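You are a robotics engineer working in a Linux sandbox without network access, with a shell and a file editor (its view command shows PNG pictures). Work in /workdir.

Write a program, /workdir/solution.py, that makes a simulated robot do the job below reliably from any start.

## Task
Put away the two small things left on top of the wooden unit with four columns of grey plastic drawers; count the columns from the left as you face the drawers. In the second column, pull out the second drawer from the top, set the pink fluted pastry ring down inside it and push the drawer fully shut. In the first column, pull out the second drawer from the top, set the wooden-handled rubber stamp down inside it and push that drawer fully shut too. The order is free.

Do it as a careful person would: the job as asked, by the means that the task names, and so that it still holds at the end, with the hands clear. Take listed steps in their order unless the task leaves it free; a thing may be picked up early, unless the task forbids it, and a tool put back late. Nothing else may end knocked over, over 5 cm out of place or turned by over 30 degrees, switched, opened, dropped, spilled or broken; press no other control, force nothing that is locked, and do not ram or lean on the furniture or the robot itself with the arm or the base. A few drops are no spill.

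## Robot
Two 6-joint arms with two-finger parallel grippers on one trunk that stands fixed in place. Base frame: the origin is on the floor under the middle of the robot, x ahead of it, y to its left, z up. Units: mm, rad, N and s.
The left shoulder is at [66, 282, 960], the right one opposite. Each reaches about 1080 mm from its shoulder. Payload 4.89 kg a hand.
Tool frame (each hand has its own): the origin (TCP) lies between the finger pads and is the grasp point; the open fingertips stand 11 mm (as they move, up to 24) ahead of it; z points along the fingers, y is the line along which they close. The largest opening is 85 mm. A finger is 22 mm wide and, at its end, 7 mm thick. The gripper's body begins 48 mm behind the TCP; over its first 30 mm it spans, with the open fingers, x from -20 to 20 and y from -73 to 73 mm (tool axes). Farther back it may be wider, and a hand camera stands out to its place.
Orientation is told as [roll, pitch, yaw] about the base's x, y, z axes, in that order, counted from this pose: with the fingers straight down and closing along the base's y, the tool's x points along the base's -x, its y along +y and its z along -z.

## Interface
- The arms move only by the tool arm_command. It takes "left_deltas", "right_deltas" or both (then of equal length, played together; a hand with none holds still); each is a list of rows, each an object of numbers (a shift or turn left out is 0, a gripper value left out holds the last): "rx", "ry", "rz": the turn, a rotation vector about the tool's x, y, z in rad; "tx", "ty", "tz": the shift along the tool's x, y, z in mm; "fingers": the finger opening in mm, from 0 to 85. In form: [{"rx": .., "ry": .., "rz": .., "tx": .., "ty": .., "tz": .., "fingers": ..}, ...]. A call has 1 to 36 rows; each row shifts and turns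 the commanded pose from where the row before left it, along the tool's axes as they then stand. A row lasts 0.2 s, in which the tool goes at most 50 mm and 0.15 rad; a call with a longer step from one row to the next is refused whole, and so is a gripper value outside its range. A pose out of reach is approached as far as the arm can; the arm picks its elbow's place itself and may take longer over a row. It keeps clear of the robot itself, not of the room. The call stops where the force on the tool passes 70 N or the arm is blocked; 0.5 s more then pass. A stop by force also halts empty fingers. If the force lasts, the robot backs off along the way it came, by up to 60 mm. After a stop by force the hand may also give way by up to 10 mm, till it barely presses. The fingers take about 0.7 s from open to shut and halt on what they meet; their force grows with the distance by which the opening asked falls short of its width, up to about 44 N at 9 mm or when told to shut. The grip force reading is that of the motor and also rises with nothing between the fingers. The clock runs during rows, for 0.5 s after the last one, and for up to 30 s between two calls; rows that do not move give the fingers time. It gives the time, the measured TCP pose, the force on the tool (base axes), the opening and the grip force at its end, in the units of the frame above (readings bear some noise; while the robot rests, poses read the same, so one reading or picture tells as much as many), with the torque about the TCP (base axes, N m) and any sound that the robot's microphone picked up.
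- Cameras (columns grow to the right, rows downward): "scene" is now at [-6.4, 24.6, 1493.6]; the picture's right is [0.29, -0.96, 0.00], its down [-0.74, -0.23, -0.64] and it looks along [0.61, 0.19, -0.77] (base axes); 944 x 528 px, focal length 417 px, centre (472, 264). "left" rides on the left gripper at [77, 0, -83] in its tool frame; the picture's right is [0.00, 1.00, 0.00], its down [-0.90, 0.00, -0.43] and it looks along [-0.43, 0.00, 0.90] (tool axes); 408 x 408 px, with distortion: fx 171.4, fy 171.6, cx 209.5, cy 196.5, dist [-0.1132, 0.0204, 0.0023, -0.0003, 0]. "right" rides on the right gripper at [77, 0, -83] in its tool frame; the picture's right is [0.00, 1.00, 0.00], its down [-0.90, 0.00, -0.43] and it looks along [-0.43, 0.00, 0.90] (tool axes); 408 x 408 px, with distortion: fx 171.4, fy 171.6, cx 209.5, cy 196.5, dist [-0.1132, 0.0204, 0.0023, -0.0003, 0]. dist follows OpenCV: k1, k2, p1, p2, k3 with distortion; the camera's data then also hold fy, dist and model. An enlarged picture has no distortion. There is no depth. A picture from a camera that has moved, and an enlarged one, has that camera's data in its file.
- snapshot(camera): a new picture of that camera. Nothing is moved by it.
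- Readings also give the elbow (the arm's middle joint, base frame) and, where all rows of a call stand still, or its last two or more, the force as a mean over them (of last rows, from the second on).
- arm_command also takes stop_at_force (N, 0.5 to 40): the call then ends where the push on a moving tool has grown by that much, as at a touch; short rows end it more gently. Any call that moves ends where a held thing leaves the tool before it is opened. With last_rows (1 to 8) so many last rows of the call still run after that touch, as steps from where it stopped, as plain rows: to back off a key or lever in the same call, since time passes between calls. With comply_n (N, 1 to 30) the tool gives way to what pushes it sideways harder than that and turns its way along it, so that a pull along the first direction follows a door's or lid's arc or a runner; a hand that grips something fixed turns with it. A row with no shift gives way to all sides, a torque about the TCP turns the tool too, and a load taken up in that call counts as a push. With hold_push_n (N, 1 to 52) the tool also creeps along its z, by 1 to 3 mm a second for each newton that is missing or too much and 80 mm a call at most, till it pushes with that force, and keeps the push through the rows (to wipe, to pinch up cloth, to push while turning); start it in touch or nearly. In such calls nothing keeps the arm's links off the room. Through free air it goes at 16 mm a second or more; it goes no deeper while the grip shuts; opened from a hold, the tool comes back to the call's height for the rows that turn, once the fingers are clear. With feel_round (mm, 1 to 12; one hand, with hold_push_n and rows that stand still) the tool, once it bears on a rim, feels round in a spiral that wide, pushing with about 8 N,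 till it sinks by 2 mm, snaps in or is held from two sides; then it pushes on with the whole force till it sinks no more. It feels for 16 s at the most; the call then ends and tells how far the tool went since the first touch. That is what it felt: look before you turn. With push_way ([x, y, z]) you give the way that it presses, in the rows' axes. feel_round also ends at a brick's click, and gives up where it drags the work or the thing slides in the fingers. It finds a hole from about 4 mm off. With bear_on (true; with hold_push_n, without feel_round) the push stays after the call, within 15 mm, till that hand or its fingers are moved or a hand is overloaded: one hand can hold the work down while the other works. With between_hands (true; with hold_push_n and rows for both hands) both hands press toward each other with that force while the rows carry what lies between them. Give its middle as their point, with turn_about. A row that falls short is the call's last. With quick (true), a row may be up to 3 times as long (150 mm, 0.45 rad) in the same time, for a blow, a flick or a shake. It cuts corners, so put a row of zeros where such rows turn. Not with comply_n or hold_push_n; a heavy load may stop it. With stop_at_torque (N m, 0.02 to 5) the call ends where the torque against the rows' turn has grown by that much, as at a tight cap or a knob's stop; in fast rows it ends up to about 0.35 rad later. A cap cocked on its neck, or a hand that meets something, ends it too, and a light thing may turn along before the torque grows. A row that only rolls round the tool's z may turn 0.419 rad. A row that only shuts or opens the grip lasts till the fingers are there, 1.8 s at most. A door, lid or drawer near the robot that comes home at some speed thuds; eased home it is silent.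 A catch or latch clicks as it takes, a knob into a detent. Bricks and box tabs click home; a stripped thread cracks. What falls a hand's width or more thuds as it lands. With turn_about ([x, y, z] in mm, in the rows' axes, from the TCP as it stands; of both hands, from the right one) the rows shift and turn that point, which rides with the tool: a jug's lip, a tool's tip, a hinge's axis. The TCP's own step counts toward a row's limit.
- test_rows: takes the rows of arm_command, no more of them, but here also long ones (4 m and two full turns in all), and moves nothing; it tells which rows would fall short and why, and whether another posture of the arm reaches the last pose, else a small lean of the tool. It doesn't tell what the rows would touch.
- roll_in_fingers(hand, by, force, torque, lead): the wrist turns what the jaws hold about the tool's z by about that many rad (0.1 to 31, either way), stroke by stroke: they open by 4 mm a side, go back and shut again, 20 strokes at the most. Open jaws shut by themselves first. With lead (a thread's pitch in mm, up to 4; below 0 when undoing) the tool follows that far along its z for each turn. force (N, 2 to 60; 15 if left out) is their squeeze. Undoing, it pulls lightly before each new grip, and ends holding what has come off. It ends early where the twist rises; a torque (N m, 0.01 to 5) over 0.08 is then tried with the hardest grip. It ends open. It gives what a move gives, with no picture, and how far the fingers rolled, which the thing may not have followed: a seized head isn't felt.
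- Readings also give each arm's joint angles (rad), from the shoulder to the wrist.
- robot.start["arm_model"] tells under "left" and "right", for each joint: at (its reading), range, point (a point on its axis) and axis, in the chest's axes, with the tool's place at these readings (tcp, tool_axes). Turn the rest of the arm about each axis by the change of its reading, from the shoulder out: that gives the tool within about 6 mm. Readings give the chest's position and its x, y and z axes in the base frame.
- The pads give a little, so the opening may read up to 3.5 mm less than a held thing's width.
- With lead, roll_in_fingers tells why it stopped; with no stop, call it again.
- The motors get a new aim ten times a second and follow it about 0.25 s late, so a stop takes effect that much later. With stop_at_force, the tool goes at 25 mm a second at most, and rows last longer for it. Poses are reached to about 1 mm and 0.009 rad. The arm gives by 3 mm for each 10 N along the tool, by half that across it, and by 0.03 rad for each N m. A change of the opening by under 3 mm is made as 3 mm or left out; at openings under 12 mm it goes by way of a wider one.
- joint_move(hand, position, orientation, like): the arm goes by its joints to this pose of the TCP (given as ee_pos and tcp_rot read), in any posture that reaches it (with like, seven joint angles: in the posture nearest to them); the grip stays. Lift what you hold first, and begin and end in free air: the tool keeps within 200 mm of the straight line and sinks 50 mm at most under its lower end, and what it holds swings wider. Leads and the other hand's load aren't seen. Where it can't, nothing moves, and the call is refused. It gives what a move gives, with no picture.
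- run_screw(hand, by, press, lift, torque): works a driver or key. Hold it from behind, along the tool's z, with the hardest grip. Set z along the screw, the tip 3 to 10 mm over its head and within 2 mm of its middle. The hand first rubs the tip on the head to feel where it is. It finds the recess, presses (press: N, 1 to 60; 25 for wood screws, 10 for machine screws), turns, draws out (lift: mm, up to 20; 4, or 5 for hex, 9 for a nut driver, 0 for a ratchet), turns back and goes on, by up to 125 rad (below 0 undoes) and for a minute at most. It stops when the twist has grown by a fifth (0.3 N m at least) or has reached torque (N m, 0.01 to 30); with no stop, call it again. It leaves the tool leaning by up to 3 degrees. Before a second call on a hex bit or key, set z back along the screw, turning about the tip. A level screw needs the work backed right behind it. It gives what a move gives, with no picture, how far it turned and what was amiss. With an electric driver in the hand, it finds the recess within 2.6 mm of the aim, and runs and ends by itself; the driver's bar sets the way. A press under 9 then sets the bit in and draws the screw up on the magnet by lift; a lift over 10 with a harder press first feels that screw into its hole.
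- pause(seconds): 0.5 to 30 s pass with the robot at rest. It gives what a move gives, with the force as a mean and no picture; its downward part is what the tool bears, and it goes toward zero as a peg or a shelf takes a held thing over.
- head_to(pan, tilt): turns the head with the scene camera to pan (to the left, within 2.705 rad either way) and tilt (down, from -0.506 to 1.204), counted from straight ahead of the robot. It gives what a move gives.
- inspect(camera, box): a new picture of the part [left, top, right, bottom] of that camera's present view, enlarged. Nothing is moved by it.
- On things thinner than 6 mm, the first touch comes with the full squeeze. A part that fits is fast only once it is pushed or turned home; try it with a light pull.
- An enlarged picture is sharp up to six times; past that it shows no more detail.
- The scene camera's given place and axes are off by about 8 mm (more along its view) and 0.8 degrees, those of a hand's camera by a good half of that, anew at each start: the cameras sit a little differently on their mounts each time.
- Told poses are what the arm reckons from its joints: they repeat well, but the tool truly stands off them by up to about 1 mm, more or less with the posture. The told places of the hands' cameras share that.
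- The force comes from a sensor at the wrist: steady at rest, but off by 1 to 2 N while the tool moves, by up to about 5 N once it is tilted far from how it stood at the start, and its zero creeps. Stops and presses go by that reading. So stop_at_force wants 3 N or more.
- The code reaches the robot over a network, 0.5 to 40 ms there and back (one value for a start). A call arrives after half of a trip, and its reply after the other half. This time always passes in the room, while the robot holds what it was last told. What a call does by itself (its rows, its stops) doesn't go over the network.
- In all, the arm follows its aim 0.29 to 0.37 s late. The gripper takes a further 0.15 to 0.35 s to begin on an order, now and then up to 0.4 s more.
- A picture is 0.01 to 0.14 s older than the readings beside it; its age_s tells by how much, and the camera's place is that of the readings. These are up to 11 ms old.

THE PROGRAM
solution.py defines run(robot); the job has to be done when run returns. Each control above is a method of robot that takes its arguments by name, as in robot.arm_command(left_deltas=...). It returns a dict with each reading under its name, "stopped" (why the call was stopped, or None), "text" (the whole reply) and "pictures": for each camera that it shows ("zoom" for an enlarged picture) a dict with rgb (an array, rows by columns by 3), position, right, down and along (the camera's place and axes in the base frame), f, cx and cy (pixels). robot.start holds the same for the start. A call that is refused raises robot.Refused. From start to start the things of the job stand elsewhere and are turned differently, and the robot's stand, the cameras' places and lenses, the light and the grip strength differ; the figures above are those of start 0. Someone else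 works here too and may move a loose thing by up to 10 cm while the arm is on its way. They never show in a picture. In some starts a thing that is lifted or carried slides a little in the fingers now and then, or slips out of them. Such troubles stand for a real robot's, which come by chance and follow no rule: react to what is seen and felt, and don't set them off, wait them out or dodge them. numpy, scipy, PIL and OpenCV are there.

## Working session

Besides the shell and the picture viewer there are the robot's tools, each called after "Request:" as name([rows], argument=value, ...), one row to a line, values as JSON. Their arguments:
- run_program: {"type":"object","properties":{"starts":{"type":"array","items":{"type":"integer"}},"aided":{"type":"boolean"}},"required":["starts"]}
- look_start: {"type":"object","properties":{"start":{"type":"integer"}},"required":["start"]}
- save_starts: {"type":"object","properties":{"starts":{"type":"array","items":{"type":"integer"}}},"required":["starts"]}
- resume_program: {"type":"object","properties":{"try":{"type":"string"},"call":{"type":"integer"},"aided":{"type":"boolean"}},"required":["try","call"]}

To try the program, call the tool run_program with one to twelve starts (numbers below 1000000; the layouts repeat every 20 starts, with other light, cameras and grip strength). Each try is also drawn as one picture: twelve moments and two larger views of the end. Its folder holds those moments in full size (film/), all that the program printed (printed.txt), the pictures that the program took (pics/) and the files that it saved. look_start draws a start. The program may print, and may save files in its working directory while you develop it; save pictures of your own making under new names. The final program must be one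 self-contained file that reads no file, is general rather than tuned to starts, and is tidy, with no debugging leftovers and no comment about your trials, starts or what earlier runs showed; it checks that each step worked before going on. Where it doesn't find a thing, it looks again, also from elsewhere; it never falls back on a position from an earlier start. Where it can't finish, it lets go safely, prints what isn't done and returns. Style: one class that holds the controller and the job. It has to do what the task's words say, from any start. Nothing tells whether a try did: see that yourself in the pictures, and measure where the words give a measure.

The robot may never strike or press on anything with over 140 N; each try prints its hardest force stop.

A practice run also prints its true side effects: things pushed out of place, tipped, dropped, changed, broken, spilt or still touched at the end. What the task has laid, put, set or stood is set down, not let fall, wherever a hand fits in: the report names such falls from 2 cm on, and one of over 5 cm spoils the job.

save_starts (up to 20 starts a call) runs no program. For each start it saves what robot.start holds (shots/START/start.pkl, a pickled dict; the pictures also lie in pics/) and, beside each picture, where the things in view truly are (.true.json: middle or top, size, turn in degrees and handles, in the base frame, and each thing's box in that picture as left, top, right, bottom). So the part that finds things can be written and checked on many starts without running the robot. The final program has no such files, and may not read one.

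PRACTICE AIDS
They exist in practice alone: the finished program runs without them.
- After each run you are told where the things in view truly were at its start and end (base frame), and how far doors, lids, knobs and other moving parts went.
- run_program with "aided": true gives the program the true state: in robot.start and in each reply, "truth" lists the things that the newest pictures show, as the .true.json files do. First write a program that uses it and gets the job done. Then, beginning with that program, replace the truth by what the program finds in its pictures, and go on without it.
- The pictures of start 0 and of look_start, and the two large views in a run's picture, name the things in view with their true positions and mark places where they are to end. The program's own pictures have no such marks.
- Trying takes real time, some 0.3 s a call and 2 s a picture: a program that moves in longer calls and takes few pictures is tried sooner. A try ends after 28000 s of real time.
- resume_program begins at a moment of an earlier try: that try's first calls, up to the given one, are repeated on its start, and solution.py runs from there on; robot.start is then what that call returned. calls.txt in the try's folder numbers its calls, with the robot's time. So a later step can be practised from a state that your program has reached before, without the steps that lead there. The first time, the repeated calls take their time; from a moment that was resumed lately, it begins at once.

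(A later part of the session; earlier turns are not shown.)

Request:
run_program(starts=[0,1,2,5,9,12,18,19], aided=true)

```text
start 0: the program ran to its end; ended at 159 s after 78 calls; force stops 0; side effects: none; picture: runs/006_start0/film.png
truly, at the start (base frame, mm): second column fifth drawer middle [980.0, -57.0, 508.0], slid to 0.0 (shut 0.0, open 320.0); fluted pastry cutter middle [820.0, -290.0, 727.0], turned 0.0 degrees; first column fifth drawer middle [980.0, 278.0, 508.0], slid to 0.0 (shut 0.0, open 320.0); rubber stamp middle [823.0, 303.0, 751.0], turned 11.0 degrees; letter tray middle [973.0, -85.0, 919.0], turned -82.0 degrees; letter tray middle [973.0, -86.0, 873.0], turned -82.0 degrees; letter tray middle [973.0, -85.0, 827.0], turned -82.0 degrees; letter tray middle [973.0, -86.0, 781.0], turned -82.0 degrees; letter tray middle [973.0, -85.0, 735.0], turned -82.0 degrees
truly, at the end (base frame, mm): second column fifth drawer middle [980.0, -57.0, 508.0], slid to -0.0 (shut 0.0, open 320.0); fluted pastry cutter middle [937.0, -57.0, 507.0], turned 8.0 degrees; first column fifth drawer middle [980.0, 278.0, 508.0], slid to -0.0 (shut 0.0, open 320.0); rubber stamp middle [939.0, 278.0, 531.0], turned 12.0 degrees
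truly, parts that move: second column fifth drawer slides from 0 (shut) to 320 (open) mm: 0 at the start, 0 to 236.8 on the way, -0 at the end; first column fifth drawer slides from 0 (shut) to 320 (open) mm: 0 at the start, 0 to 238.4 on the way, -0 at the end; second column top drawer slides from 0 (shut) to 320 (open) mm: 0 at the start, 0 to 0 on the way, 0 at the end; second column fourth drawer slides from 0 (shut) to 320 (open) mm: 0 at the start, 0 to 0 on the way, 0 at the end; second column third drawer slides from 0 (shut) to 320 (open) mm: 0 at the start, 0 to 0 on the way, 0 at the end; first column top drawer slides from 0 (shut) to 320 (open) mm: 0 at the start, 0 to 0 on the way, 0 at the end; third column top drawer slides from 0 (shut) to 320 (open) mm: 0 at the start, 0 to 0 on the way, 0 at the end; third column fifth drawer slides from 0 (shut) to 320 (open) mm: 0 at the start, 0 to 0 on the way, 0 at the end

start 1: the program ran to its end; ended at 161 s after 80 calls; force stops 0; side effects: none; picture: runs/006_start1/film.png
truly, at the start (base frame, mm): second column fifth drawer middle [980.0, -7.0, 508.0], slid to 0.0 (shut 0.0, open 320.0); fluted pastry cutter middle [820.0, -240.0, 727.0], turned 0.0 degrees; first column fifth drawer middle [980.0, 328.0, 508.0], slid to 0.0 (shut 0.0, open 320.0); rubber stamp middle [817.0, 272.0, 751.0], turned -34.0 degrees
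truly, at the end (base frame, mm): second column fifth drawer middle [980.0, -7.0, 508.0], slid to -0.0 (shut 0.0, open 320.0); fluted pastry cutter middle [938.0, -7.0, 507.0], turned 1.0 degrees; first column fifth drawer middle [980.0, 328.0, 508.0], slid to -0.0 (shut 0.0, open 320.0); rubber stamp middle [936.0, 328.0, 531.0], turned -34.0 degrees
truly, parts that move: second column fifth drawer slides from 0 (shut) to 320 (open) mm: 0 at the start, 0 to 238 on the way, -0 at the end; first column fifth drawer slides from 0 (shut) to 320 (open) mm: 0 at the start, 0 to 237.5 on the way, -0 at the end; second column top drawer slides from 0 (shut) to 320 (open) mm: 0 at the start, 0 to 0 on the way, 0 at the end; second column fourth drawer slides from 0 (shut) to 320 (open) mm: 0 at the start, 0 to 0 on the way, 0 at the end; second column third drawer slides from 0 (shut) to 320 (open) mm: 0 at the start, 0 to 0 on the way, 0 at the end; third column top drawer slides from 0 (shut) to 320 (open) mm: 0 at the start, 0 to 0 on the way, 0 at the end; first column top drawer slides from 0 (shut) to 320 (open) mm: 0 at the start, 0 to 0 on the way, 0 at the end; third column fifth drawer slides from 0 (shut) to 320 (open) mm: 0 at the start, 0 to 0 on the way, 0 at the end

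start 2: the program ran to its end; ended at 163 s after 78 calls; force stops 0; side effects: none; picture: runs/006_start2/film.png
truly, at the start (base frame, mm): second column fifth drawer middle [980.0, -157.0, 508.0], slid to 0.0 (shut 0.0, open 320.0); fluted pastry cutter middle [820.0, -390.0, 727.0], turned 0.0 degrees; first column fifth drawer middle [980.0, 178.0, 508.0], slid to 0.0 (shut 0.0, open 320.0); rubber stamp middle [1000.0, 71.0, 751.0], turned -47.0 degrees; drawing paper sheet middle [973.0, 181.0, 712.0], its own corners [[823.0, 266.0, 712.0], [844.0, 67.0, 712.0], [1123.0, 96.0, 712.0], [1102.0, 295.0, 712.0]], 100% lying open
truly, at the end (base frame, mm): second column fifth drawer middle [980.0, -157.0, 508.0], slid to -0.0 (shut 0.0, open 320.0); first column fifth drawer middle [980.0, 178.0, 508.0], slid to -0.0 (shut 0.0, open 320.0); rubber stamp middle [938.0, 177.0, 531.0], turned -45.0 degrees; first column fifth drawer top [988.0, 178.0, 492.0], turned -90.0 degrees
truly, parts that move: second column fifth drawer slides from 0 (shut) to 320 (open) mm: 0 at the start, 0 to 237.1 on the way, -0 at the end; first column fifth drawer slides from 0 (shut) to 320 (open) mm: 0 at the start, 0 to 238.5 on the way, -0 at the end; second column top drawer slides from 0 (shut) to 320 (open) mm: 0 at the start, 0 to 0 on the way, 0 at the end; second column fourth drawer slides from 0 (shut) to 320 (open) mm: 0 at the start, 0 to 0 on the way, 0 at the end; second column third drawer slides from 0 (shut) to 320 (open) mm: 0 at the start, 0 to 0 on the way, 0 at the end; third column top drawer slides from 0 (shut) to 320 (open) mm: 0 at the start, 0 to 0 on the way, 0 at the end; first column top drawer slides from 0 (shut)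 to 320 (open) mm: 0 at the start, 0 to 0 on the way, 0 at the end; third column fifth drawer slides from 0 (shut) to 320 (open) mm: 0 at the start, 0 to 0 on the way, 0 at the end

start 5: the program ran to its end; ended at 166 s after 79 calls; force stops 0; side effects: none; picture: runs/006_start5/film.png
truly, at the start (base frame, mm): second column fifth drawer middle [980.0, -57.0, 508.0], slid to 0.0 (shut 0.0, open 320.0); fluted pastry cutter middle [820.0, -290.0, 727.0], turned 0.0 degrees; first column fifth drawer middle [980.0, 278.0, 508.0], slid to 0.0 (shut 0.0, open 320.0); rubber stamp middle [1014.0, 146.0, 751.0], turned 171.0 degrees; letter tray middle [973.0, -85.0, 919.0], turned -82.0 degrees; letter tray middle [973.0, -86.0, 873.0], turned -82.0 degrees; letter tray middle [973.0, -85.0, 827.0], turned -82.0 degrees; letter tray middle [973.0, -86.0, 781.0], turned -82.0 degrees; letter tray middle [973.0, -85.0, 735.0], turned -82.0 degrees; drawing paper sheet middle [973.0, 281.0, 712.0], its own corners [[823.0, 366.0, 712.0], [844.0, 167.0, 712.0], [1123.0, 196.0, 712.0], [1102.0, 395.0, 712.0]], 100% lying open
truly, at the end (base frame, mm): second column fifth drawer middle [980.0, -57.0, 508.0], slid to -0.0 (shut 0.0, open 320.0); first column fifth drawer middle [980.0, 278.0, 508.0], slid to -0.0 (shut 0.0, open 320.0); rubber stamp middle [937.0, 281.0, 531.0], turned 172.0 degrees; first column fifth drawer top [988.0, 278.0, 492.0], turned -90.0 degrees
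truly, parts that move: second column fifth drawer slides from 0 (shut) to 320 (open) mm: 0 at the start, 0 to 237.5 on the way, -0 at the end; first column fifth drawer slides from 0 (shut) to 320 (open) mm: 0 at the start, 0 to 237.6 on the way, -0 at the end; second column top drawer slides from 0 (shut) to 320 (open) mm: 0 at the start, 0 to 0 on the way, 0 at the end; second column fourth drawer slides from 0 (shut) to 320 (open) mm: 0 at the start, 0 to 0 on the way, 0 at the end; first column top drawer slides from 0 (shut) to 320 (open) mm: 0 at the start, 0 to 0 on the way, 0 at the end; second column third drawer slides from 0 (shut) to 320 (open) mm: 0 at the start, 0 to 0 on the way, 0 at the end; third column top drawer slides from 0 (shut) to 320 (open) mm: 0 at the start, 0 to 0 on the way, 0 at the end; third column fifth drawer slides from 0 (shut) to 320 (open) mm: 0 at the start, 0 to 0 on the way, 0 at the end

start 9: the program ran to its end; ended at 159 s after 78 calls; force stops 0; side effects: none; picture: runs/006_start9/film.png
truly, at the start (base frame, mm): second column fifth drawer middle [930.0, 43.0, 508.0], slid to 0.0 (shut 0.0, open 320.0); fluted pastry cutter middle [770.0, -190.0, 727.0], turned 0.0 degrees; first column fifth drawer middle [930.0, 378.0, 508.0], slid to 0.0 (shut 0.0, open 320.0); rubber stamp middle [759.0, 386.0, 751.0], turned -41.0 degrees; letter tray middle [923.0, 15.0, 919.0], turned -82.0 degrees; letter tray middle [923.0, 14.0, 873.0], turned -82.0 degrees; letter tray middle [923.0, 15.0, 827.0], turned -82.0 degrees; letter tray middle [923.0, 14.0, 781.0], turned -82.0 degrees; letter tray middle [923.0, 15.0, 735.0], turned -82.0 degrees
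truly, at the end (base frame, mm): second column fifth drawer middle [930.0, 43.0, 508.0], slid to -0.0 (shut 0.0, open 320.0); first column fifth drawer middle [930.0, 378.0, 508.0], slid to -0.0 (shut 0.0, open 320.0); rubber stamp middle [887.0, 379.0, 531.0], turned -41.0 degrees
truly, parts that move: second column fifth drawer slides from 0 (shut) to 320 (open) mm: 0 at the start, 0 to 236.4 on the way, -0 at the end; first column fifth drawer slides from 0 (shut) to 320 (open) mm: 0 at the start, 0 to 237.4 on the way, -0 at the end; second column top drawer slides from 0 (shut) to 320 (open) mm: 0 at the start, 0 to 0 on the way, 0 at the end; second column fourth drawer slides from 0 (shut) to 320 (open) mm: 0 at the start, 0 to 0 on the way, 0 at the end; second column third drawer slides from 0 (shut) to 320 (open) mm: 0 at the start, 0 to 0 on the way, 0 at the end; third column top drawer slides from 0 (shut) to 320 (open) mm: 0 at the start, 0 to 0 on the way, 0 at the end; first column top drawer slides from 0 (shut) to 320 (open) mm: 0 at the start, 0 to 0 on the way, 0 at the end; third column fifth drawer slides from 0 (shut) to 320 (open) mm: 0 at the start, 0 to 0 on the way, 0 at the end

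start 12: the program ran to its end; ended at 165 s after 80 calls; force stops 0; side effects: none; picture: runs/006_start12/film.png
truly, at the start (base frame, mm): second column fifth drawer middle [1080.0, -7.0, 508.0], slid to 0.0 (shut 0.0, open 320.0); fluted pastry cutter middle [920.0, -240.0, 727.0], turned 0.0 degrees; first column fifth drawer middle [1080.0, 328.0, 508.0], slid to 0.0 (shut 0.0, open 320.0); rubber stamp middle [954.0, 201.0, 751.0], turned -41.0 degrees
truly, at the end (base frame, mm): second column fifth drawer middle [1080.0, -7.0, 508.0], slid to -0.0 (shut 0.0, open 320.0); fluted pastry cutter middle [1038.0, -6.0, 507.0], turned 0.0 degrees; first column fifth drawer middle [1080.0, 328.0, 508.0], slid to -0.0 (shut 0.0, open 320.0); rubber stamp middle [1017.0, 328.0, 531.0], turned -41.0 degrees
truly, parts that move: second column fifth drawer slides from 0 (shut) to 320 (open) mm: 0 at the start, 0 to 237.1 on the way, -0 at the end; first column fifth drawer slides from 0 (shut) to 320 (open) mm: 0 at the start, 0 to 237.2 on the way, -0 at the end; second column top drawer slides from 0 (shut) to 320 (open) mm: 0 at the start, 0 to 0 on the way, 0 at the end; second column fourth drawer slides from 0 (shut) to 320 (open) mm: 0 at the start, 0 to 0 on the way, 0 at the end; second column third drawer slides from 0 (shut) to 320 (open) mm: 0 at the start, 0 to 0 on the way, 0 at the end; third column top drawer slides from 0 (shut) to 320 (open) mm: 0 at the start, 0 to 0 on the way, 0 at the end; first column top drawer slides from 0 (shut) to 320 (open) mm: 0 at the start, 0 to 0 on the way, 0 at the end; third column fifth drawer slides from 0 (shut) to 320 (open) mm: 0 at the start, 0 to 0 on the way, 0 at the end

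start 18: the program ran to its end; ended at 164 s after 78 calls; force stops 0; side effects: none; picture: runs/006_start18/film.png
truly, at the start (base frame, mm): second column fifth drawer middle [1030.0, -57.0, 508.0], slid to 0.0 (shut 0.0, open 320.0); fluted pastry cutter middle [870.0, -290.0, 727.0], turned 0.0 degrees; first column fifth drawer middle [1030.0, 278.0, 508.0], slid to 0.0 (shut 0.0, open 320.0); rubber stamp middle [1018.0, 161.0, 751.0], turned -62.0 degrees; letter tray middle [1023.0, -85.0, 919.0], turned -82.0 degrees
truly, at the end (base frame, mm): second column fifth drawer middle [1030.0, -57.0, 508.0], slid to -0.0 (shut 0.0, open 320.0); fluted pastry cutter middle [987.0, -56.0, 507.0], turned 5.0 degrees; first column fifth drawer middle [1030.0, 278.0, 508.0], slid to -0.0 (shut 0.0, open 320.0); rubber stamp middle [988.0, 278.0, 531.0], turned -63.0 degrees
truly, parts that move: second column fifth drawer slides from 0 (shut) to 320 (open) mm: 0 at the start, 0 to 237.4 on the way, -0 at the end; first column fifth drawer slides from 0 (shut) to 320 (open) mm: 0 at the start, 0 to 237.5 on the way, -0 at the end; second column top drawer slides from 0 (shut) to 320 (open) mm: 0 at the start, 0 to 0 on the way, 0 at the end; second column fourth drawer slides from 0 (shut) to 320 (open) mm: 0 at the start, 0 to 0 on the way, 0 at the end; second column third drawer slides from 0 (shut) to 320 (open) mm: 0 at the start, 0 to 0 on the way, 0 at the end; first column top drawer slides from 0 (shut) to 320 (open) mm: 0 at the start, 0 to 0 on the way, 0 at the end; third column top drawer slides from 0 (shut) to 320 (open) mm: 0 at the start, 0 to 0 on the way, 0 at the end; third column fifth drawer slides from 0 (shut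) to 320 (open) mm: 0 at the start, 0 to 0 on the way, 0 at the end

start 19: the program ran to its end; ended at 163 s after 79 calls; force stops 0; side effects: none; picture: runs/006_start19/film.png
truly, at the start (base frame, mm): second column fifth drawer middle [880.0, -107.0, 508.0], slid to 0.0 (shut 0.0, open 320.0); fluted pastry cutter middle [720.0, -340.0, 727.0], turned 0.0 degrees; first column fifth drawer middle [880.0, 228.0, 508.0], slid to 0.0 (shut 0.0, open 320.0); rubber stamp middle [717.0, 163.0, 751.0], turned 89.0 degrees; letter tray middle [873.0, -135.0, 919.0], turned -82.0 degrees; letter tray middle [873.0, -136.0, 873.0], turned -82.0 degrees; drawing paper sheet middle [873.0, 231.0, 712.0], its own corners [[723.0, 316.0, 712.0], [744.0, 117.0, 712.0], [1023.0, 146.0, 712.0], [1002.0, 345.0, 712.0]], 100% lying open; letter tray middle [873.0, -135.0, 827.0], turned -82.0 degrees; letter tray middle [873.0, -136.0, 781.0], turned -82.0 degrees; letter tray middle [873.0, -135.0, 735.0], turned -82.0 degrees; first column top drawer middle [880.0, 228.0, 607.0], slid to 0.0 (shut 0.0, open 320.0)
truly, at the end (base frame, mm): second column fifth drawer middle [880.0, -107.0, 508.0], slid to -0.0 (shut 0.0, open 320.0); first column fifth drawer middle [880.0, 228.0, 508.0], slid to -0.0 (shut 0.0, open 320.0); rubber stamp middle [818.0, 228.0, 531.0], turned 89.0 degrees
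truly, parts that move: second column fifth drawer slides from 0 (shut) to 320 (open) mm: 0 at the start, 0 to 236.6 on the way, -0 at the end; first column fifth drawer slides from 0 (shut) to 320 (open) mm: 0 at the start, 0 to 218.4 on the way, -0 at the end; first column top drawer slides from 0 (shut) to 320 (open) mm: 0 at the start, 0 to 0 on the way, 0 at the end; second column top drawer slides from 0 (shut) to 320 (open) mm: 0 at the start, 0 to 0 on the way, 0 at the end; second column fourth drawer slides from 0 (shut) to 320 (open) mm: 0 at the start, 0 to 0 on the way, 0 at the end; second column third drawer slides from 0 (shut) to 320 (open) mm: 0 at the start, 0 to 0 on the way, 0 at the end; third column top drawer slides from 0 (shut) to 320 (open) mm: 0 at the start, 0 to 0 on the way, 0 at the end; third column fifth drawer slides from 0 (shut) to 320 (open) mm: 0 at the start, 0 to 0 on the way, 0 at the end
```

```bash
cd /workdir && cat -n job.py | sed -n 1,380p
```

```text
     1	"""Put the pastry ring and the rubber stamp away in their drawers.
     2	
     3	Lengths are in mm. Once the unit is found, all places are told in its frame: the origin is on
     4	the floor under the middle of the first column's front, x runs into the unit, y to the left.
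     5	"""
     6	from itertools import product
     7	
     8	import cv2
     9	import numpy as np
    10	from scipy.ndimage import map_coordinates
    11	from scipy.optimize import least_squares
    12	from scipy.spatial.transform import Rotation
    13	
    14	UP = np.array([0.0, 0.0, 1.0])
    15	FINGERS_DOWN = np.diag([-1.0, 1.0, -1.0])
    16	SIDE = {"left": 1, "right": -1}
    17	
    18	# The unit and its drawers.
    19	TOP, DEPTH, COLUMN_PITCH, DRAWER_PITCH = 712.0, 460.0, 335.0, 99.3
    20	LEFT_END, RIGHT_END = 177.0, -1182.0
    21	HANDLE_X, HANDLE_Z, RIM_Z, DRAWER_FLOOR = -4.0, 540.0, 561.0, 492.0
    22	STACK_SIZE = np.array([330.0, 260.0, 230.0])
    23	
    24	# The two things.
    25	RING_RADIUS, RING_HEIGHT = 31.0, 30.0
    26	KNOB_RADIUS, KNOB_HEIGHT = 15.3, 62.0
    27	GRIP_WIDTH = {"ring": 2 * RING_RADIUS, "stamp": 2 * KNOB_RADIUS}
    28	OPENING = {"ring": 85.0, "stamp": 56.0}
    29	HOVER = 90.0
    30	
    31	
    32	class PutAway:
    33	    """Controller and job: open a drawer, set a thing down in it, shut it."""
    34	
    35	    JOBS = (("ring", "right", 1), ("stamp", "left", 0))
    36	
    37	    def __init__(self, robot):
    38	        self.robot = robot
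    39	        self.state = robot.start
    40	        self.frame = (np.eye(3), np.zeros(3))        # the unit's axes and origin, for the arms
    41	        self.head_frame = (np.eye(3), np.zeros(3))   # the same as the head camera sees them
    42	        self.lens_shift = {"left": np.zeros(3), "right": np.zeros(3)}
    43	        self.stack = None                            # (x, y, yaw) of the letter trays
    44	        self.opened = {}                             # column: how far its drawer is out
    45	
    46	    # ------------------------------------------------------------------ frames
    47	
    48	    @staticmethod
    49	    def grid(*axes):
    50	        return np.array(list(product(*axes)), float)
    51	
    52	    @staticmethod
    53	    def unit_vector(v):
    54	        return v / np.maximum(np.linalg.norm(v, axis=-1, keepdims=True), 1e-9)
    55	
    56	    @staticmethod
    57	    def placed(points, poses):
    58	        """Model points under poses (x, y, z, roll, pitch, yaw)."""
    59	        poses = np.asarray(poses, float)
    60	        turn = Rotation.from_euler("xyz", poses[..., 3:]).as_matrix()
    61	        return np.asarray(points, float) @ np.swapaxes(turn, -1, -2) + poses[..., None, :3]
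    62	
    63	    @staticmethod
    64	    def standing(xy_yaw, z=0.0):
    65	        """Full poses of something that stands level at (x, y, yaw)."""
    66	        poses = np.zeros(np.shape(xy_yaw)[:-1] + (6,))
    67	        poses[..., [0, 1, 5]] = xy_yaw
    68	        poses[..., 2] = z
    69	        return poses
    70	
    71	    @staticmethod
    72	    def shifted(frame, pose):
    73	        """The frame that has this pose within the given one."""
    74	        axes, origin = frame
    75	        return axes @ Rotation.from_euler("xyz", pose[3:]).as_matrix(), origin + axes @ pose[:3]
    76	
    77	    @staticmethod
    78	    def facing(lean, spin=0.0, heading=0.0):
    79	        """Tool axes: fingers down, spun about themselves, leant towards a heading (degrees)."""
    80	        angles = np.stack(np.broadcast_arrays(heading, -lean, spin), -1)
    81	        return Rotation.from_euler("ZYZ", angles, degrees=True).as_matrix() @ FINGERS_DOWN
    82	
    83	    # ------------------------------------------------------------------ motion
    84	
    85	    def pose(self, hand):
    86	        axes, origin = self.frame
    87	        turn = Rotation.from_euler("xyz", self.state[f"{hand}_tcp_rot"]).as_matrix()
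    88	        return (self.state[f"{hand}_ee_pos"] - origin) @ axes, axes.T @ turn @ FINGERS_DOWN
    89	
    90	    def width(self, hand):
    91	        return self.state[f"{hand}_width"]
    92	
    93	    @staticmethod
    94	    def path(poses, step=40.0):
    95	        """Points and axes along straight legs through the poses, one row apart."""
    96	        points, axes = [poses[0][0]], [poses[0][1]]
    97	        for (p, a), (q, b) in zip(poses, poses[1:]):
    98	            turn = Rotation.from_matrix(a.T @ b).as_rotvec()
    99	            rows = int(max(np.linalg.norm(q - p) / step, np.linalg.norm(turn) / 0.12)) + 1
   100	            share = np.arange(1, rows + 1)[:, None] / rows
   101	            points.extend(p + share * (q - p))
   102	            axes.extend(a @ Rotation.from_rotvec(share * turn).as_matrix())
   103	        return np.array(points), np.array(axes)
   104	
   105	    def drive(self, hand, *poses, step=40.0, **options):
   106	        """Go through the poses; returns why the arm stopped early, or None."""
   107	        points, axes = self.path([self.pose(hand), *poses], step)
   108	        rows = []
   109	        for p, a, q, b in zip(points, axes, points[1:], axes[1:]):
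   110	            values = [*(a.T @ (q - p)), *Rotation.from_matrix(a.T @ b).as_rotvec()]
   111	            rows.append(dict(zip(("tx", "ty", "tz", "rx", "ry", "rz"), map(float, values))))
   112	        for first in range(0, len(rows), 36):
   113	            chunk = {f"{hand}_deltas": rows[first:first + 36]}
   114	            self.state = self.robot.arm_command(**chunk, **options)
   115	            if self.state["stopped"]:
   116	                return self.state["stopped"]
   117	        return None
   118	
   119	    def go(self, hand, *poses, **options):
   120	        """Like drive, through free air: the hand has to arrive."""
   121	        stopped = self.drive(hand, *poses, **options)
   122	        if not stopped and np.linalg.norm(self.pose(hand)[0] - poses[-1][0]) > 2.5:
   123	            stopped = self.drive(hand, poses[-1], **options)
   124	        if stopped or np.linalg.norm(self.pose(hand)[0] - poses[-1][0]) > 8:
   125	            raise RuntimeError(f"the {hand} hand did not arrive ({stopped or 'out of reach'})")
   126	
   127	    def grip(self, hand, opening):
   128	        self.state = self.robot.arm_command(**{f"{hand}_deltas": [{"fingers": float(opening)}]})
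   129	        return self.width(hand)
   130	
   131	    def back_off(self, hand, distance):
   132	        point, axes = self.pose(hand)
   133	        self.go(hand, (point - distance * axes[:, 2], axes), step=25)
   134	
   135	    def travel(self, hand, goal):
   136	        """Go to a pose by the shortest of a few ways that keeps clear of everything."""
   137	        start = self.pose(hand)
   138	        (x0, y0, z0), (x1, y1, z1) = start[0], goal[0]
   139	        high, front = max(z0, z1, TOP + 130), min(x0, x1, -130)
   140	        above = [(np.array([x0, y0, high]), start[1]), (np.array([x1, y1, high]), goal[1])]
   141	        before = [(np.array([front, y0, high]), start[1]), (np.array([front, y1, high]), goal[1])]
   142	        level = (np.array([front, (y0 + y1) / 2, high]), self.facing(10))
   143	        ways = [[], above[:1], above[1:], above, [above[0], *before, above[1]],
   144	                [above[0], level, above[1]], [above[0], before[0], level, before[1], above[1]]]
   145	        room = [self.clearance(hand, *self.path([start, *way, goal], 20), self.width(hand)).min()
   146	                for way in ways]
   147	        best = int(np.argmax(np.minimum(room, min(max(room), 20) - 2)))
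   148	        if room[best] < -10:
   149	            raise RuntimeError(f"there is no clear way for the {hand} hand")
   150	        self.go(hand, *ways[best], goal)
   151	
   152	    def rest_pose(self, hand):
   153	        """Out of the head camera's view, with plain floor behind the fingertips."""
   154	        axes, origin = self.frame
   155	        return ([330.0, 560.0 * SIDE[hand], 980.0] - origin) @ axes, axes.T @ self.facing(-30)
   156	
   157	    # ------------------------------------------------------------------ arm model
   158	
   159	    def arm_balls(self, hand, points, axes):
   160	        """Balls round the forearm and wrist at these tool poses, and the joints' slack."""
   161	        model, side = self.robot.start["arm_model"][hand], SIDE[hand]
   162	        base = np.add(model["point"][0], self.robot.start["chest position"])
   163	        upper, fore, offset, wrist, tool = 425.0, 392.0, 127.0, 100.0, 242.0
   164	        turn, origin = self.frame
   165	        points, axes = points @ turn.T + origin, turn @ axes
   166	        along = axes[..., 2]
   167	        last = points - tool * along
   168	        dx, dy = last[..., 0] - base[0], last[..., 1] - base[1]
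   169	        spread = np.maximum(np.hypot(dx, dy), offset)
   170	        swing = np.arctan2(dy, dx) + side * np.arcsin(offset / spread)
   171	        ahead = np.stack([np.cos(swing), np.sin(swing), 0 * swing], -1)
   172	        left = np.cross(UP, ahead)
   173	        link = self.unit_vector(np.cross(along, left))
   174	        middle = last - wrist * link
   175	        first = middle + side * offset * left
   176	        out, up = ((first - base) * ahead).sum(-1), first[..., 2] - base[2]
   177	        span = np.hypot(out, up)
   178	        bend = np.arccos(np.clip((span**2 - upper**2 - fore**2) / (2 * upper * fore), -1, 1))
   179	        lift = np.arctan2(out, up) - np.arctan2(fore * np.sin(bend), upper + fore * np.cos(bend))
   180	        elbow = base + upper * (np.sin(lift)[..., None] * ahead + np.cos(lift)[..., None] * UP)
   181	        pitch = lift + bend + np.arctan2(link[..., 2], (link * ahead).sum(-1))
   182	        roll = np.arctan2((link * axes[..., 1]).sum(-1), -(link * axes[..., 0]).sum(-1))
   183	        limits = np.array(model["range"])
   184	        slack = np.min([upper + fore - 12 - span, spread - offset - 30,
   185	                        300 * (limits[1, 1] - lift), 300 * (limits[3, 1] - bend),
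   186	                        300 * (limits[4, 1] - pitch), 300 * (limits[6, 1] - 0.2 - abs(roll)),
   187	                        300 * (0.9 - abs((along * left).sum(-1)))], axis=0)
   188	        balls = [first + share * (elbow - first) for share in (0, 0.2, 0.4, 0.6, 0.8, 1)]
   189	        balls += [(first + middle) / 2, middle, (middle + last) / 2, last]
   190	        return (np.stack(balls, -2) - origin) @ turn, np.array([65, 55, 55, 55, 60, 75, 55, 68, 55, 65]), slack
   191	
   192	    @staticmethod
   193	    def gripper_balls(opening):
   194	        """Balls (x, y, z, radius) round the gripper and its camera, in the tool's frame."""
   195	        half = opening / 2
   196	        ahead = np.sqrt(57.0**2 - (half - 5) ** 2) - 43
   197	        finger = [(-7, half + 4, ahead + 6, 5), (7, half + 4, ahead + 6, 5),
   198	                  (0, half + 6, ahead - 12, 12), (0, half + 18, ahead - 36, 15),
   199	                  (0, half / 2 + 36, -55, 17), (0, 52, -78, 20)]
   200	        body = [(0, 0, -80, 36), (0, 0, -110, 42), (0, 0, -150, 45), (0, 0, -195, 50),
   201	                (85, 0, -99, 30), (55, 0, -125, 22)]
   202	        return np.array(finger + [(x, -y, z, r) for x, y, z, r in finger] + body)
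   203	
   204	    def obstacles(self):
   205	        """Boxes (place, low corner, high corner) that the arms keep out of."""
   206	        turn, origin = self.frame
   207	        robot = np.r_[(-origin @ turn)[:2], -np.arctan2(turn[1, 0], turn[0, 0])]
   208	        unit = np.zeros(3)
   209	        boxes = [(robot, (-120, -560, 740), (170, 560, 797)),                  # mounting plate
   210	                 (unit, (-2000, -2000, -100), (2000, 2000, 0)),                # floor
   211	                 (unit, (DEPTH + 20, -2000, 0), (DEPTH + 200, 2000, 2500)),    # wall
   212	                 (unit, (30, LEFT_END + 20, 0), (DEPTH + 100, 1000, 1060)),    # drying rack
   213	                 (unit, (HANDLE_X, RIGHT_END, 0), (DEPTH, LEFT_END, TOP))]
   214	        if self.stack is not None:
   215	            low = (-STACK_SIZE[0] / 2, -STACK_SIZE[1] / 2, TOP)
   216	            boxes.append((self.stack, low, low + STACK_SIZE))
   217	        for column, out in self.opened.items():
   218	            drawer, low = np.array([-out, -column * COLUMN_PITCH, 0]), DRAWER_FLOOR - 5
   219	            boxes += [(drawer, (0, -156, low), (out, 156, DRAWER_FLOOR)),
   220	                      (drawer, (HANDLE_X, -156, low), (20, 156, RIM_Z)),
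   221	                      (drawer, (0, -156, low), (out, -138, RIM_Z)),
   222	                      (drawer, (0, 138, low), (out, 156, RIM_Z))]
   223	        return boxes
   224	
   225	    def clearance(self, hand, points, axes, opening):
   226	        """For each tool pose, the joints' slack and the distance from each obstacle."""
   227	        axes = np.broadcast_to(axes, points.shape + (3,))
   228	        centres, radii, slack = self.arm_balls(hand, points, axes)
   229	        gripper = self.gripper_balls(opening)
   230	        fitted = points[..., None, :] + gripper[:, :3] @ np.swapaxes(axes, -1, -2)
   231	        centres, radii = np.concatenate([centres, fitted], -2), np.r_[radii, gripper[:, 3]]
   232	        room = [slack]
   233	        for (x, y, yaw), low, high in self.obstacles():
   234	            local = (centres - [x, y, 0]) @ Rotation.from_euler("z", yaw).as_matrix()
   235	            beyond = np.maximum(np.subtract(low, local), np.subtract(local, high))
   236	            distance = np.linalg.norm(np.maximum(beyond, 0), axis=-1)
   237	            room.append((distance + np.minimum(beyond.max(-1), 0) - radii).min(-1))
   238	        return np.stack(room, -1)
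   239	
   240	    # ------------------------------------------------------------------ pictures
   241	
   242	    def look(self, camera, box):
   243	        """A part of a camera's view without distortion, with the camera's place and axes."""
   244	        reply = self.robot.inspect(camera=camera, box=[int(v) for v in box])
   245	        picture = dict(reply["pictures"]["zoom"])
   246	        axes, origin = self.head_frame if camera == "scene" else self.frame
   247	        picture["position"] = (picture["position"] - origin) @ axes
   248	        for name in ("right", "down", "along"):
   249	            picture[name] = picture[name] @ axes
   250	        if camera != "scene":
   251	            picture["position"] += self.pose(camera)[1] @ self.lens_shift[camera]
   252	        return picture
   253	
   254	    def look_ahead(self, hand, half, lower=0):
   255	        """The middle of a hand camera's view, enlarged."""
   256	        lens = self.robot.start["pictures"][hand]
   257	        u, v = lens["cx"], lens["cy"] + lower
   258	        return self.look(hand, [u - half, v - half, u + half, v + half])
   259	
   260	    @staticmethod
   261	    def project(picture, points):
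   262	        rays = points - picture["position"]
   263	        scale = picture["f"] / np.maximum(rays @ picture["along"], 1.0)
   264	        return np.stack([picture["cx"] + scale * (rays @ picture["right"]),
   265	                         picture["cy"] + scale * (rays @ picture["down"])], -1)
   266	
   267	    @staticmethod
   268	    def ground(picture, pixel, height):
   269	        """The point at this height that a pixel shows."""
   270	        ray = (picture["along"] + (pixel[0] - picture["cx"]) / picture["f"] * picture["right"]
   271	               + (pixel[1] - picture["cy"]) / picture["f"] * picture["down"])
   272	        return picture["position"] + ray * (height - picture["position"][2]) / min(ray[2], -1e-3)
   273	
   274	    @staticmethod
   275	    def sample(image, pixels):
   276	        return map_coordinates(image, [pixels[..., 1], pixels[..., 0]], order=1)
   277	
   278	    @staticmethod
   279	    def log_colours(picture, blur):
   280	        return np.log(cv2.GaussianBlur(picture["rgb"].astype(np.float32), (0, 0), blur) + 10)
   281	
   282	    def edge_field(self, picture, blur):
   283	        """Colour edges as (cos, sin) of twice their normal's angle, with a length under 1."""
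   284	        gy, gx = np.gradient(self.log_colours(picture, blur) * blur, axis=(0, 1))
   285	        xx, yy, xy = (gx * gx).mean(-1), (gy * gy).mean(-1), (gx * gy).mean(-1)
   286	        strength = np.sqrt(xx + yy) + 1e-6
   287	        scale = strength * (strength + 0.02)
   288	        return (xx - yy) / scale, 2 * xy / scale
   289	
   290	    def edge_match(self, field, pixels, normals):
   291	        nx, ny = normals[..., 0], normals[..., 1]
   292	        return (self.sample(field[0], pixels) * (nx * nx - ny * ny)
   293	                + self.sample(field[1], pixels) * 2 * nx * ny)
   294	
   295	    def outline(self, picture, ends):
   296	        """Pixels and normals of edge pieces, given as pairs of points that follow each other."""
   297	        pixels = self.project(picture, ends)
   298	        way = self.unit_vector(pixels[..., 1::2, :] - pixels[..., ::2, :])
   299	        return pixels[..., ::2, :], way[..., ::-1] * [1, -1]
   300	
   301	    def pieces(self, lines, spacing):
   302	        """Short edge pieces spread along straight lines."""
   303	        ends = []
   304	        for a, b in np.array(lines, float):
   305	            count = max(2, int(np.linalg.norm(b - a) / spacing))
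   306	            for share in (np.arange(count) + 0.5) / count:
   307	                ends += [a + share * (b - a), a + share * (b - a) + self.unit_vector(b - a)]
   308	        return np.array(ends)
   309	
   310	    def rate_edges(self, picture, model, candidates, blur):
   311	        """How well the model's edges lie on the picture's, for each candidate."""
   312	        field = self.edge_field(picture, blur)
   313	        return np.concatenate([
   314	            self.edge_match(field, *self.outline(picture, model(part))).mean(-1)
   315	            for part in np.array_split(candidates, len(candidates) // 4000 + 1)])
   316	
   317	    def fit_edges(self, picture, model, start, spread, reaches):
   318	        """Draw the model's edges onto the picture's; returns its parameters and the match."""
   319	        field = self.edge_field(picture, 1.0)
   320	        found = start = np.array(start, float)
   321	        for reach in reaches:
   322	            pixels, normals = self.outline(picture, model(found))
   323	            offsets = np.linspace(-reach, reach, 41)
   324	            tried = pixels[:, None] + offsets[:, None] * normals[:, None]
   325	            match = self.edge_match(field, tried, normals[:, None])
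   326	            match *= 1 - 0.15 * (offsets / reach) ** 2
   327	            targets = tried[np.arange(len(tried)), match.argmax(1)]
   328	            weights = match.max(1) > 0.25
   329	
   330	            def misfit(values):
   331	                apart = ((self.outline(picture, model(values))[0] - targets) * normals).sum(1)
   332	                return np.r_[apart * weights, (values - start) / spread]
   333	
   334	            found = least_squares(misfit, found, loss="cauchy", f_scale=reach / 4, x_scale=spread).x
   335	        return found, self.edge_match(field, *self.outline(picture, model(found))).mean()
   336	
   337	    def fit_blob(self, picture, blob, corners, height):
   338	        """Place (x, y, yaw) of a convex body whose outline is the blob's, and the misfit in mm."""
   339	        angles = np.linspace(0, 2 * np.pi, 24, endpoint=False)
   340	        ways = np.array([np.cos(angles), np.sin(angles)])
   341	        extents = (blob @ ways).max(0) + 0.5
   342	        centre = self.ground(picture, (blob.min(0) + blob.max(0)) / 2, height)
   343	
   344	        def misfit(place):
   345	            pixels = self.project(picture, self.placed(corners, self.standing(place, height)))
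   346	            return (pixels @ ways).max(0) - extents
   347	
   348	        fits = [least_squares(misfit, [centre[0], centre[1], yaw], loss="soft_l1",
   349	                              x_scale=[10, 10, 0.1]) for yaw in np.arange(4) * np.pi / 4]
   350	        best = min(fits, key=lambda fit: fit.cost)
   351	        size = (centre - picture["position"]) @ picture["along"] / picture["f"]
   352	        return best.x, np.abs(best.fun).mean() * abs(size)
   353	
   354	    @staticmethod
   355	    def blobs(mask):
   356	        """Outlines of the mask's largest patches."""
   357	        mask = cv2.morphologyEx(mask.astype(np.uint8), cv2.MORPH_OPEN, np.ones((3, 3), np.uint8))
   358	        contours = cv2.findContours(mask, cv2.RETR_EXTERNAL, cv2.CHAIN_APPROX_NONE)[0]
   359	        largest = sorted(contours, key=cv2.contourArea, reverse=True)[:3]
   360	        return [contour[:, 0].astype(float) for contour in largest if len(contour) > 20]
   361	
   362	    # ------------------------------------------------------------------ finding things
   363	
   364	    def calibrate(self, hand):
   365	        """Find how the hand's camera sits on its mount from where it sees the finger pads."""
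   366	        picture = self.look_ahead(hand, 105, lower=55)
   367	        point, axes = self.pose(hand)
   368	        inner = self.width(hand) / 2
   369	        outer, tip, heel = inner + 7.5, 11.0, -26.5
   370	        pad = np.array([[(11, outer, tip - 3), (11, outer, heel)], [(11, inner + 1, tip - 3), (11, inner + 1, heel)],
   371	                        [(-11, inner, tip - 3), (-11, inner, heel)], [(9, inner, tip), (-9, inner, tip)],
   372	                        [(10.5, inner, tip - 0.5), (10.5, outer, tip - 0.5)], [(11, inner, heel), (11, outer, heel)]])
   373	        ends = self.pieces([*pad, *(pad * [1, -1, 1])], 1.5)
   374	
   375	        def model(shift):
   376	            return point + (ends - shift[..., None, :]) @ axes.T
   377	
   378	        shifts = self.grid(*[np.arange(-15, 16, 1.5)] * 3)
   379	        rough = shifts[self.rate_edges(picture, model, shifts, 2.0).argmax()]
   380	        shift, match = self.fit_edges(picture, model, rough, [3, 3, 3], (5, 3, 2))
```

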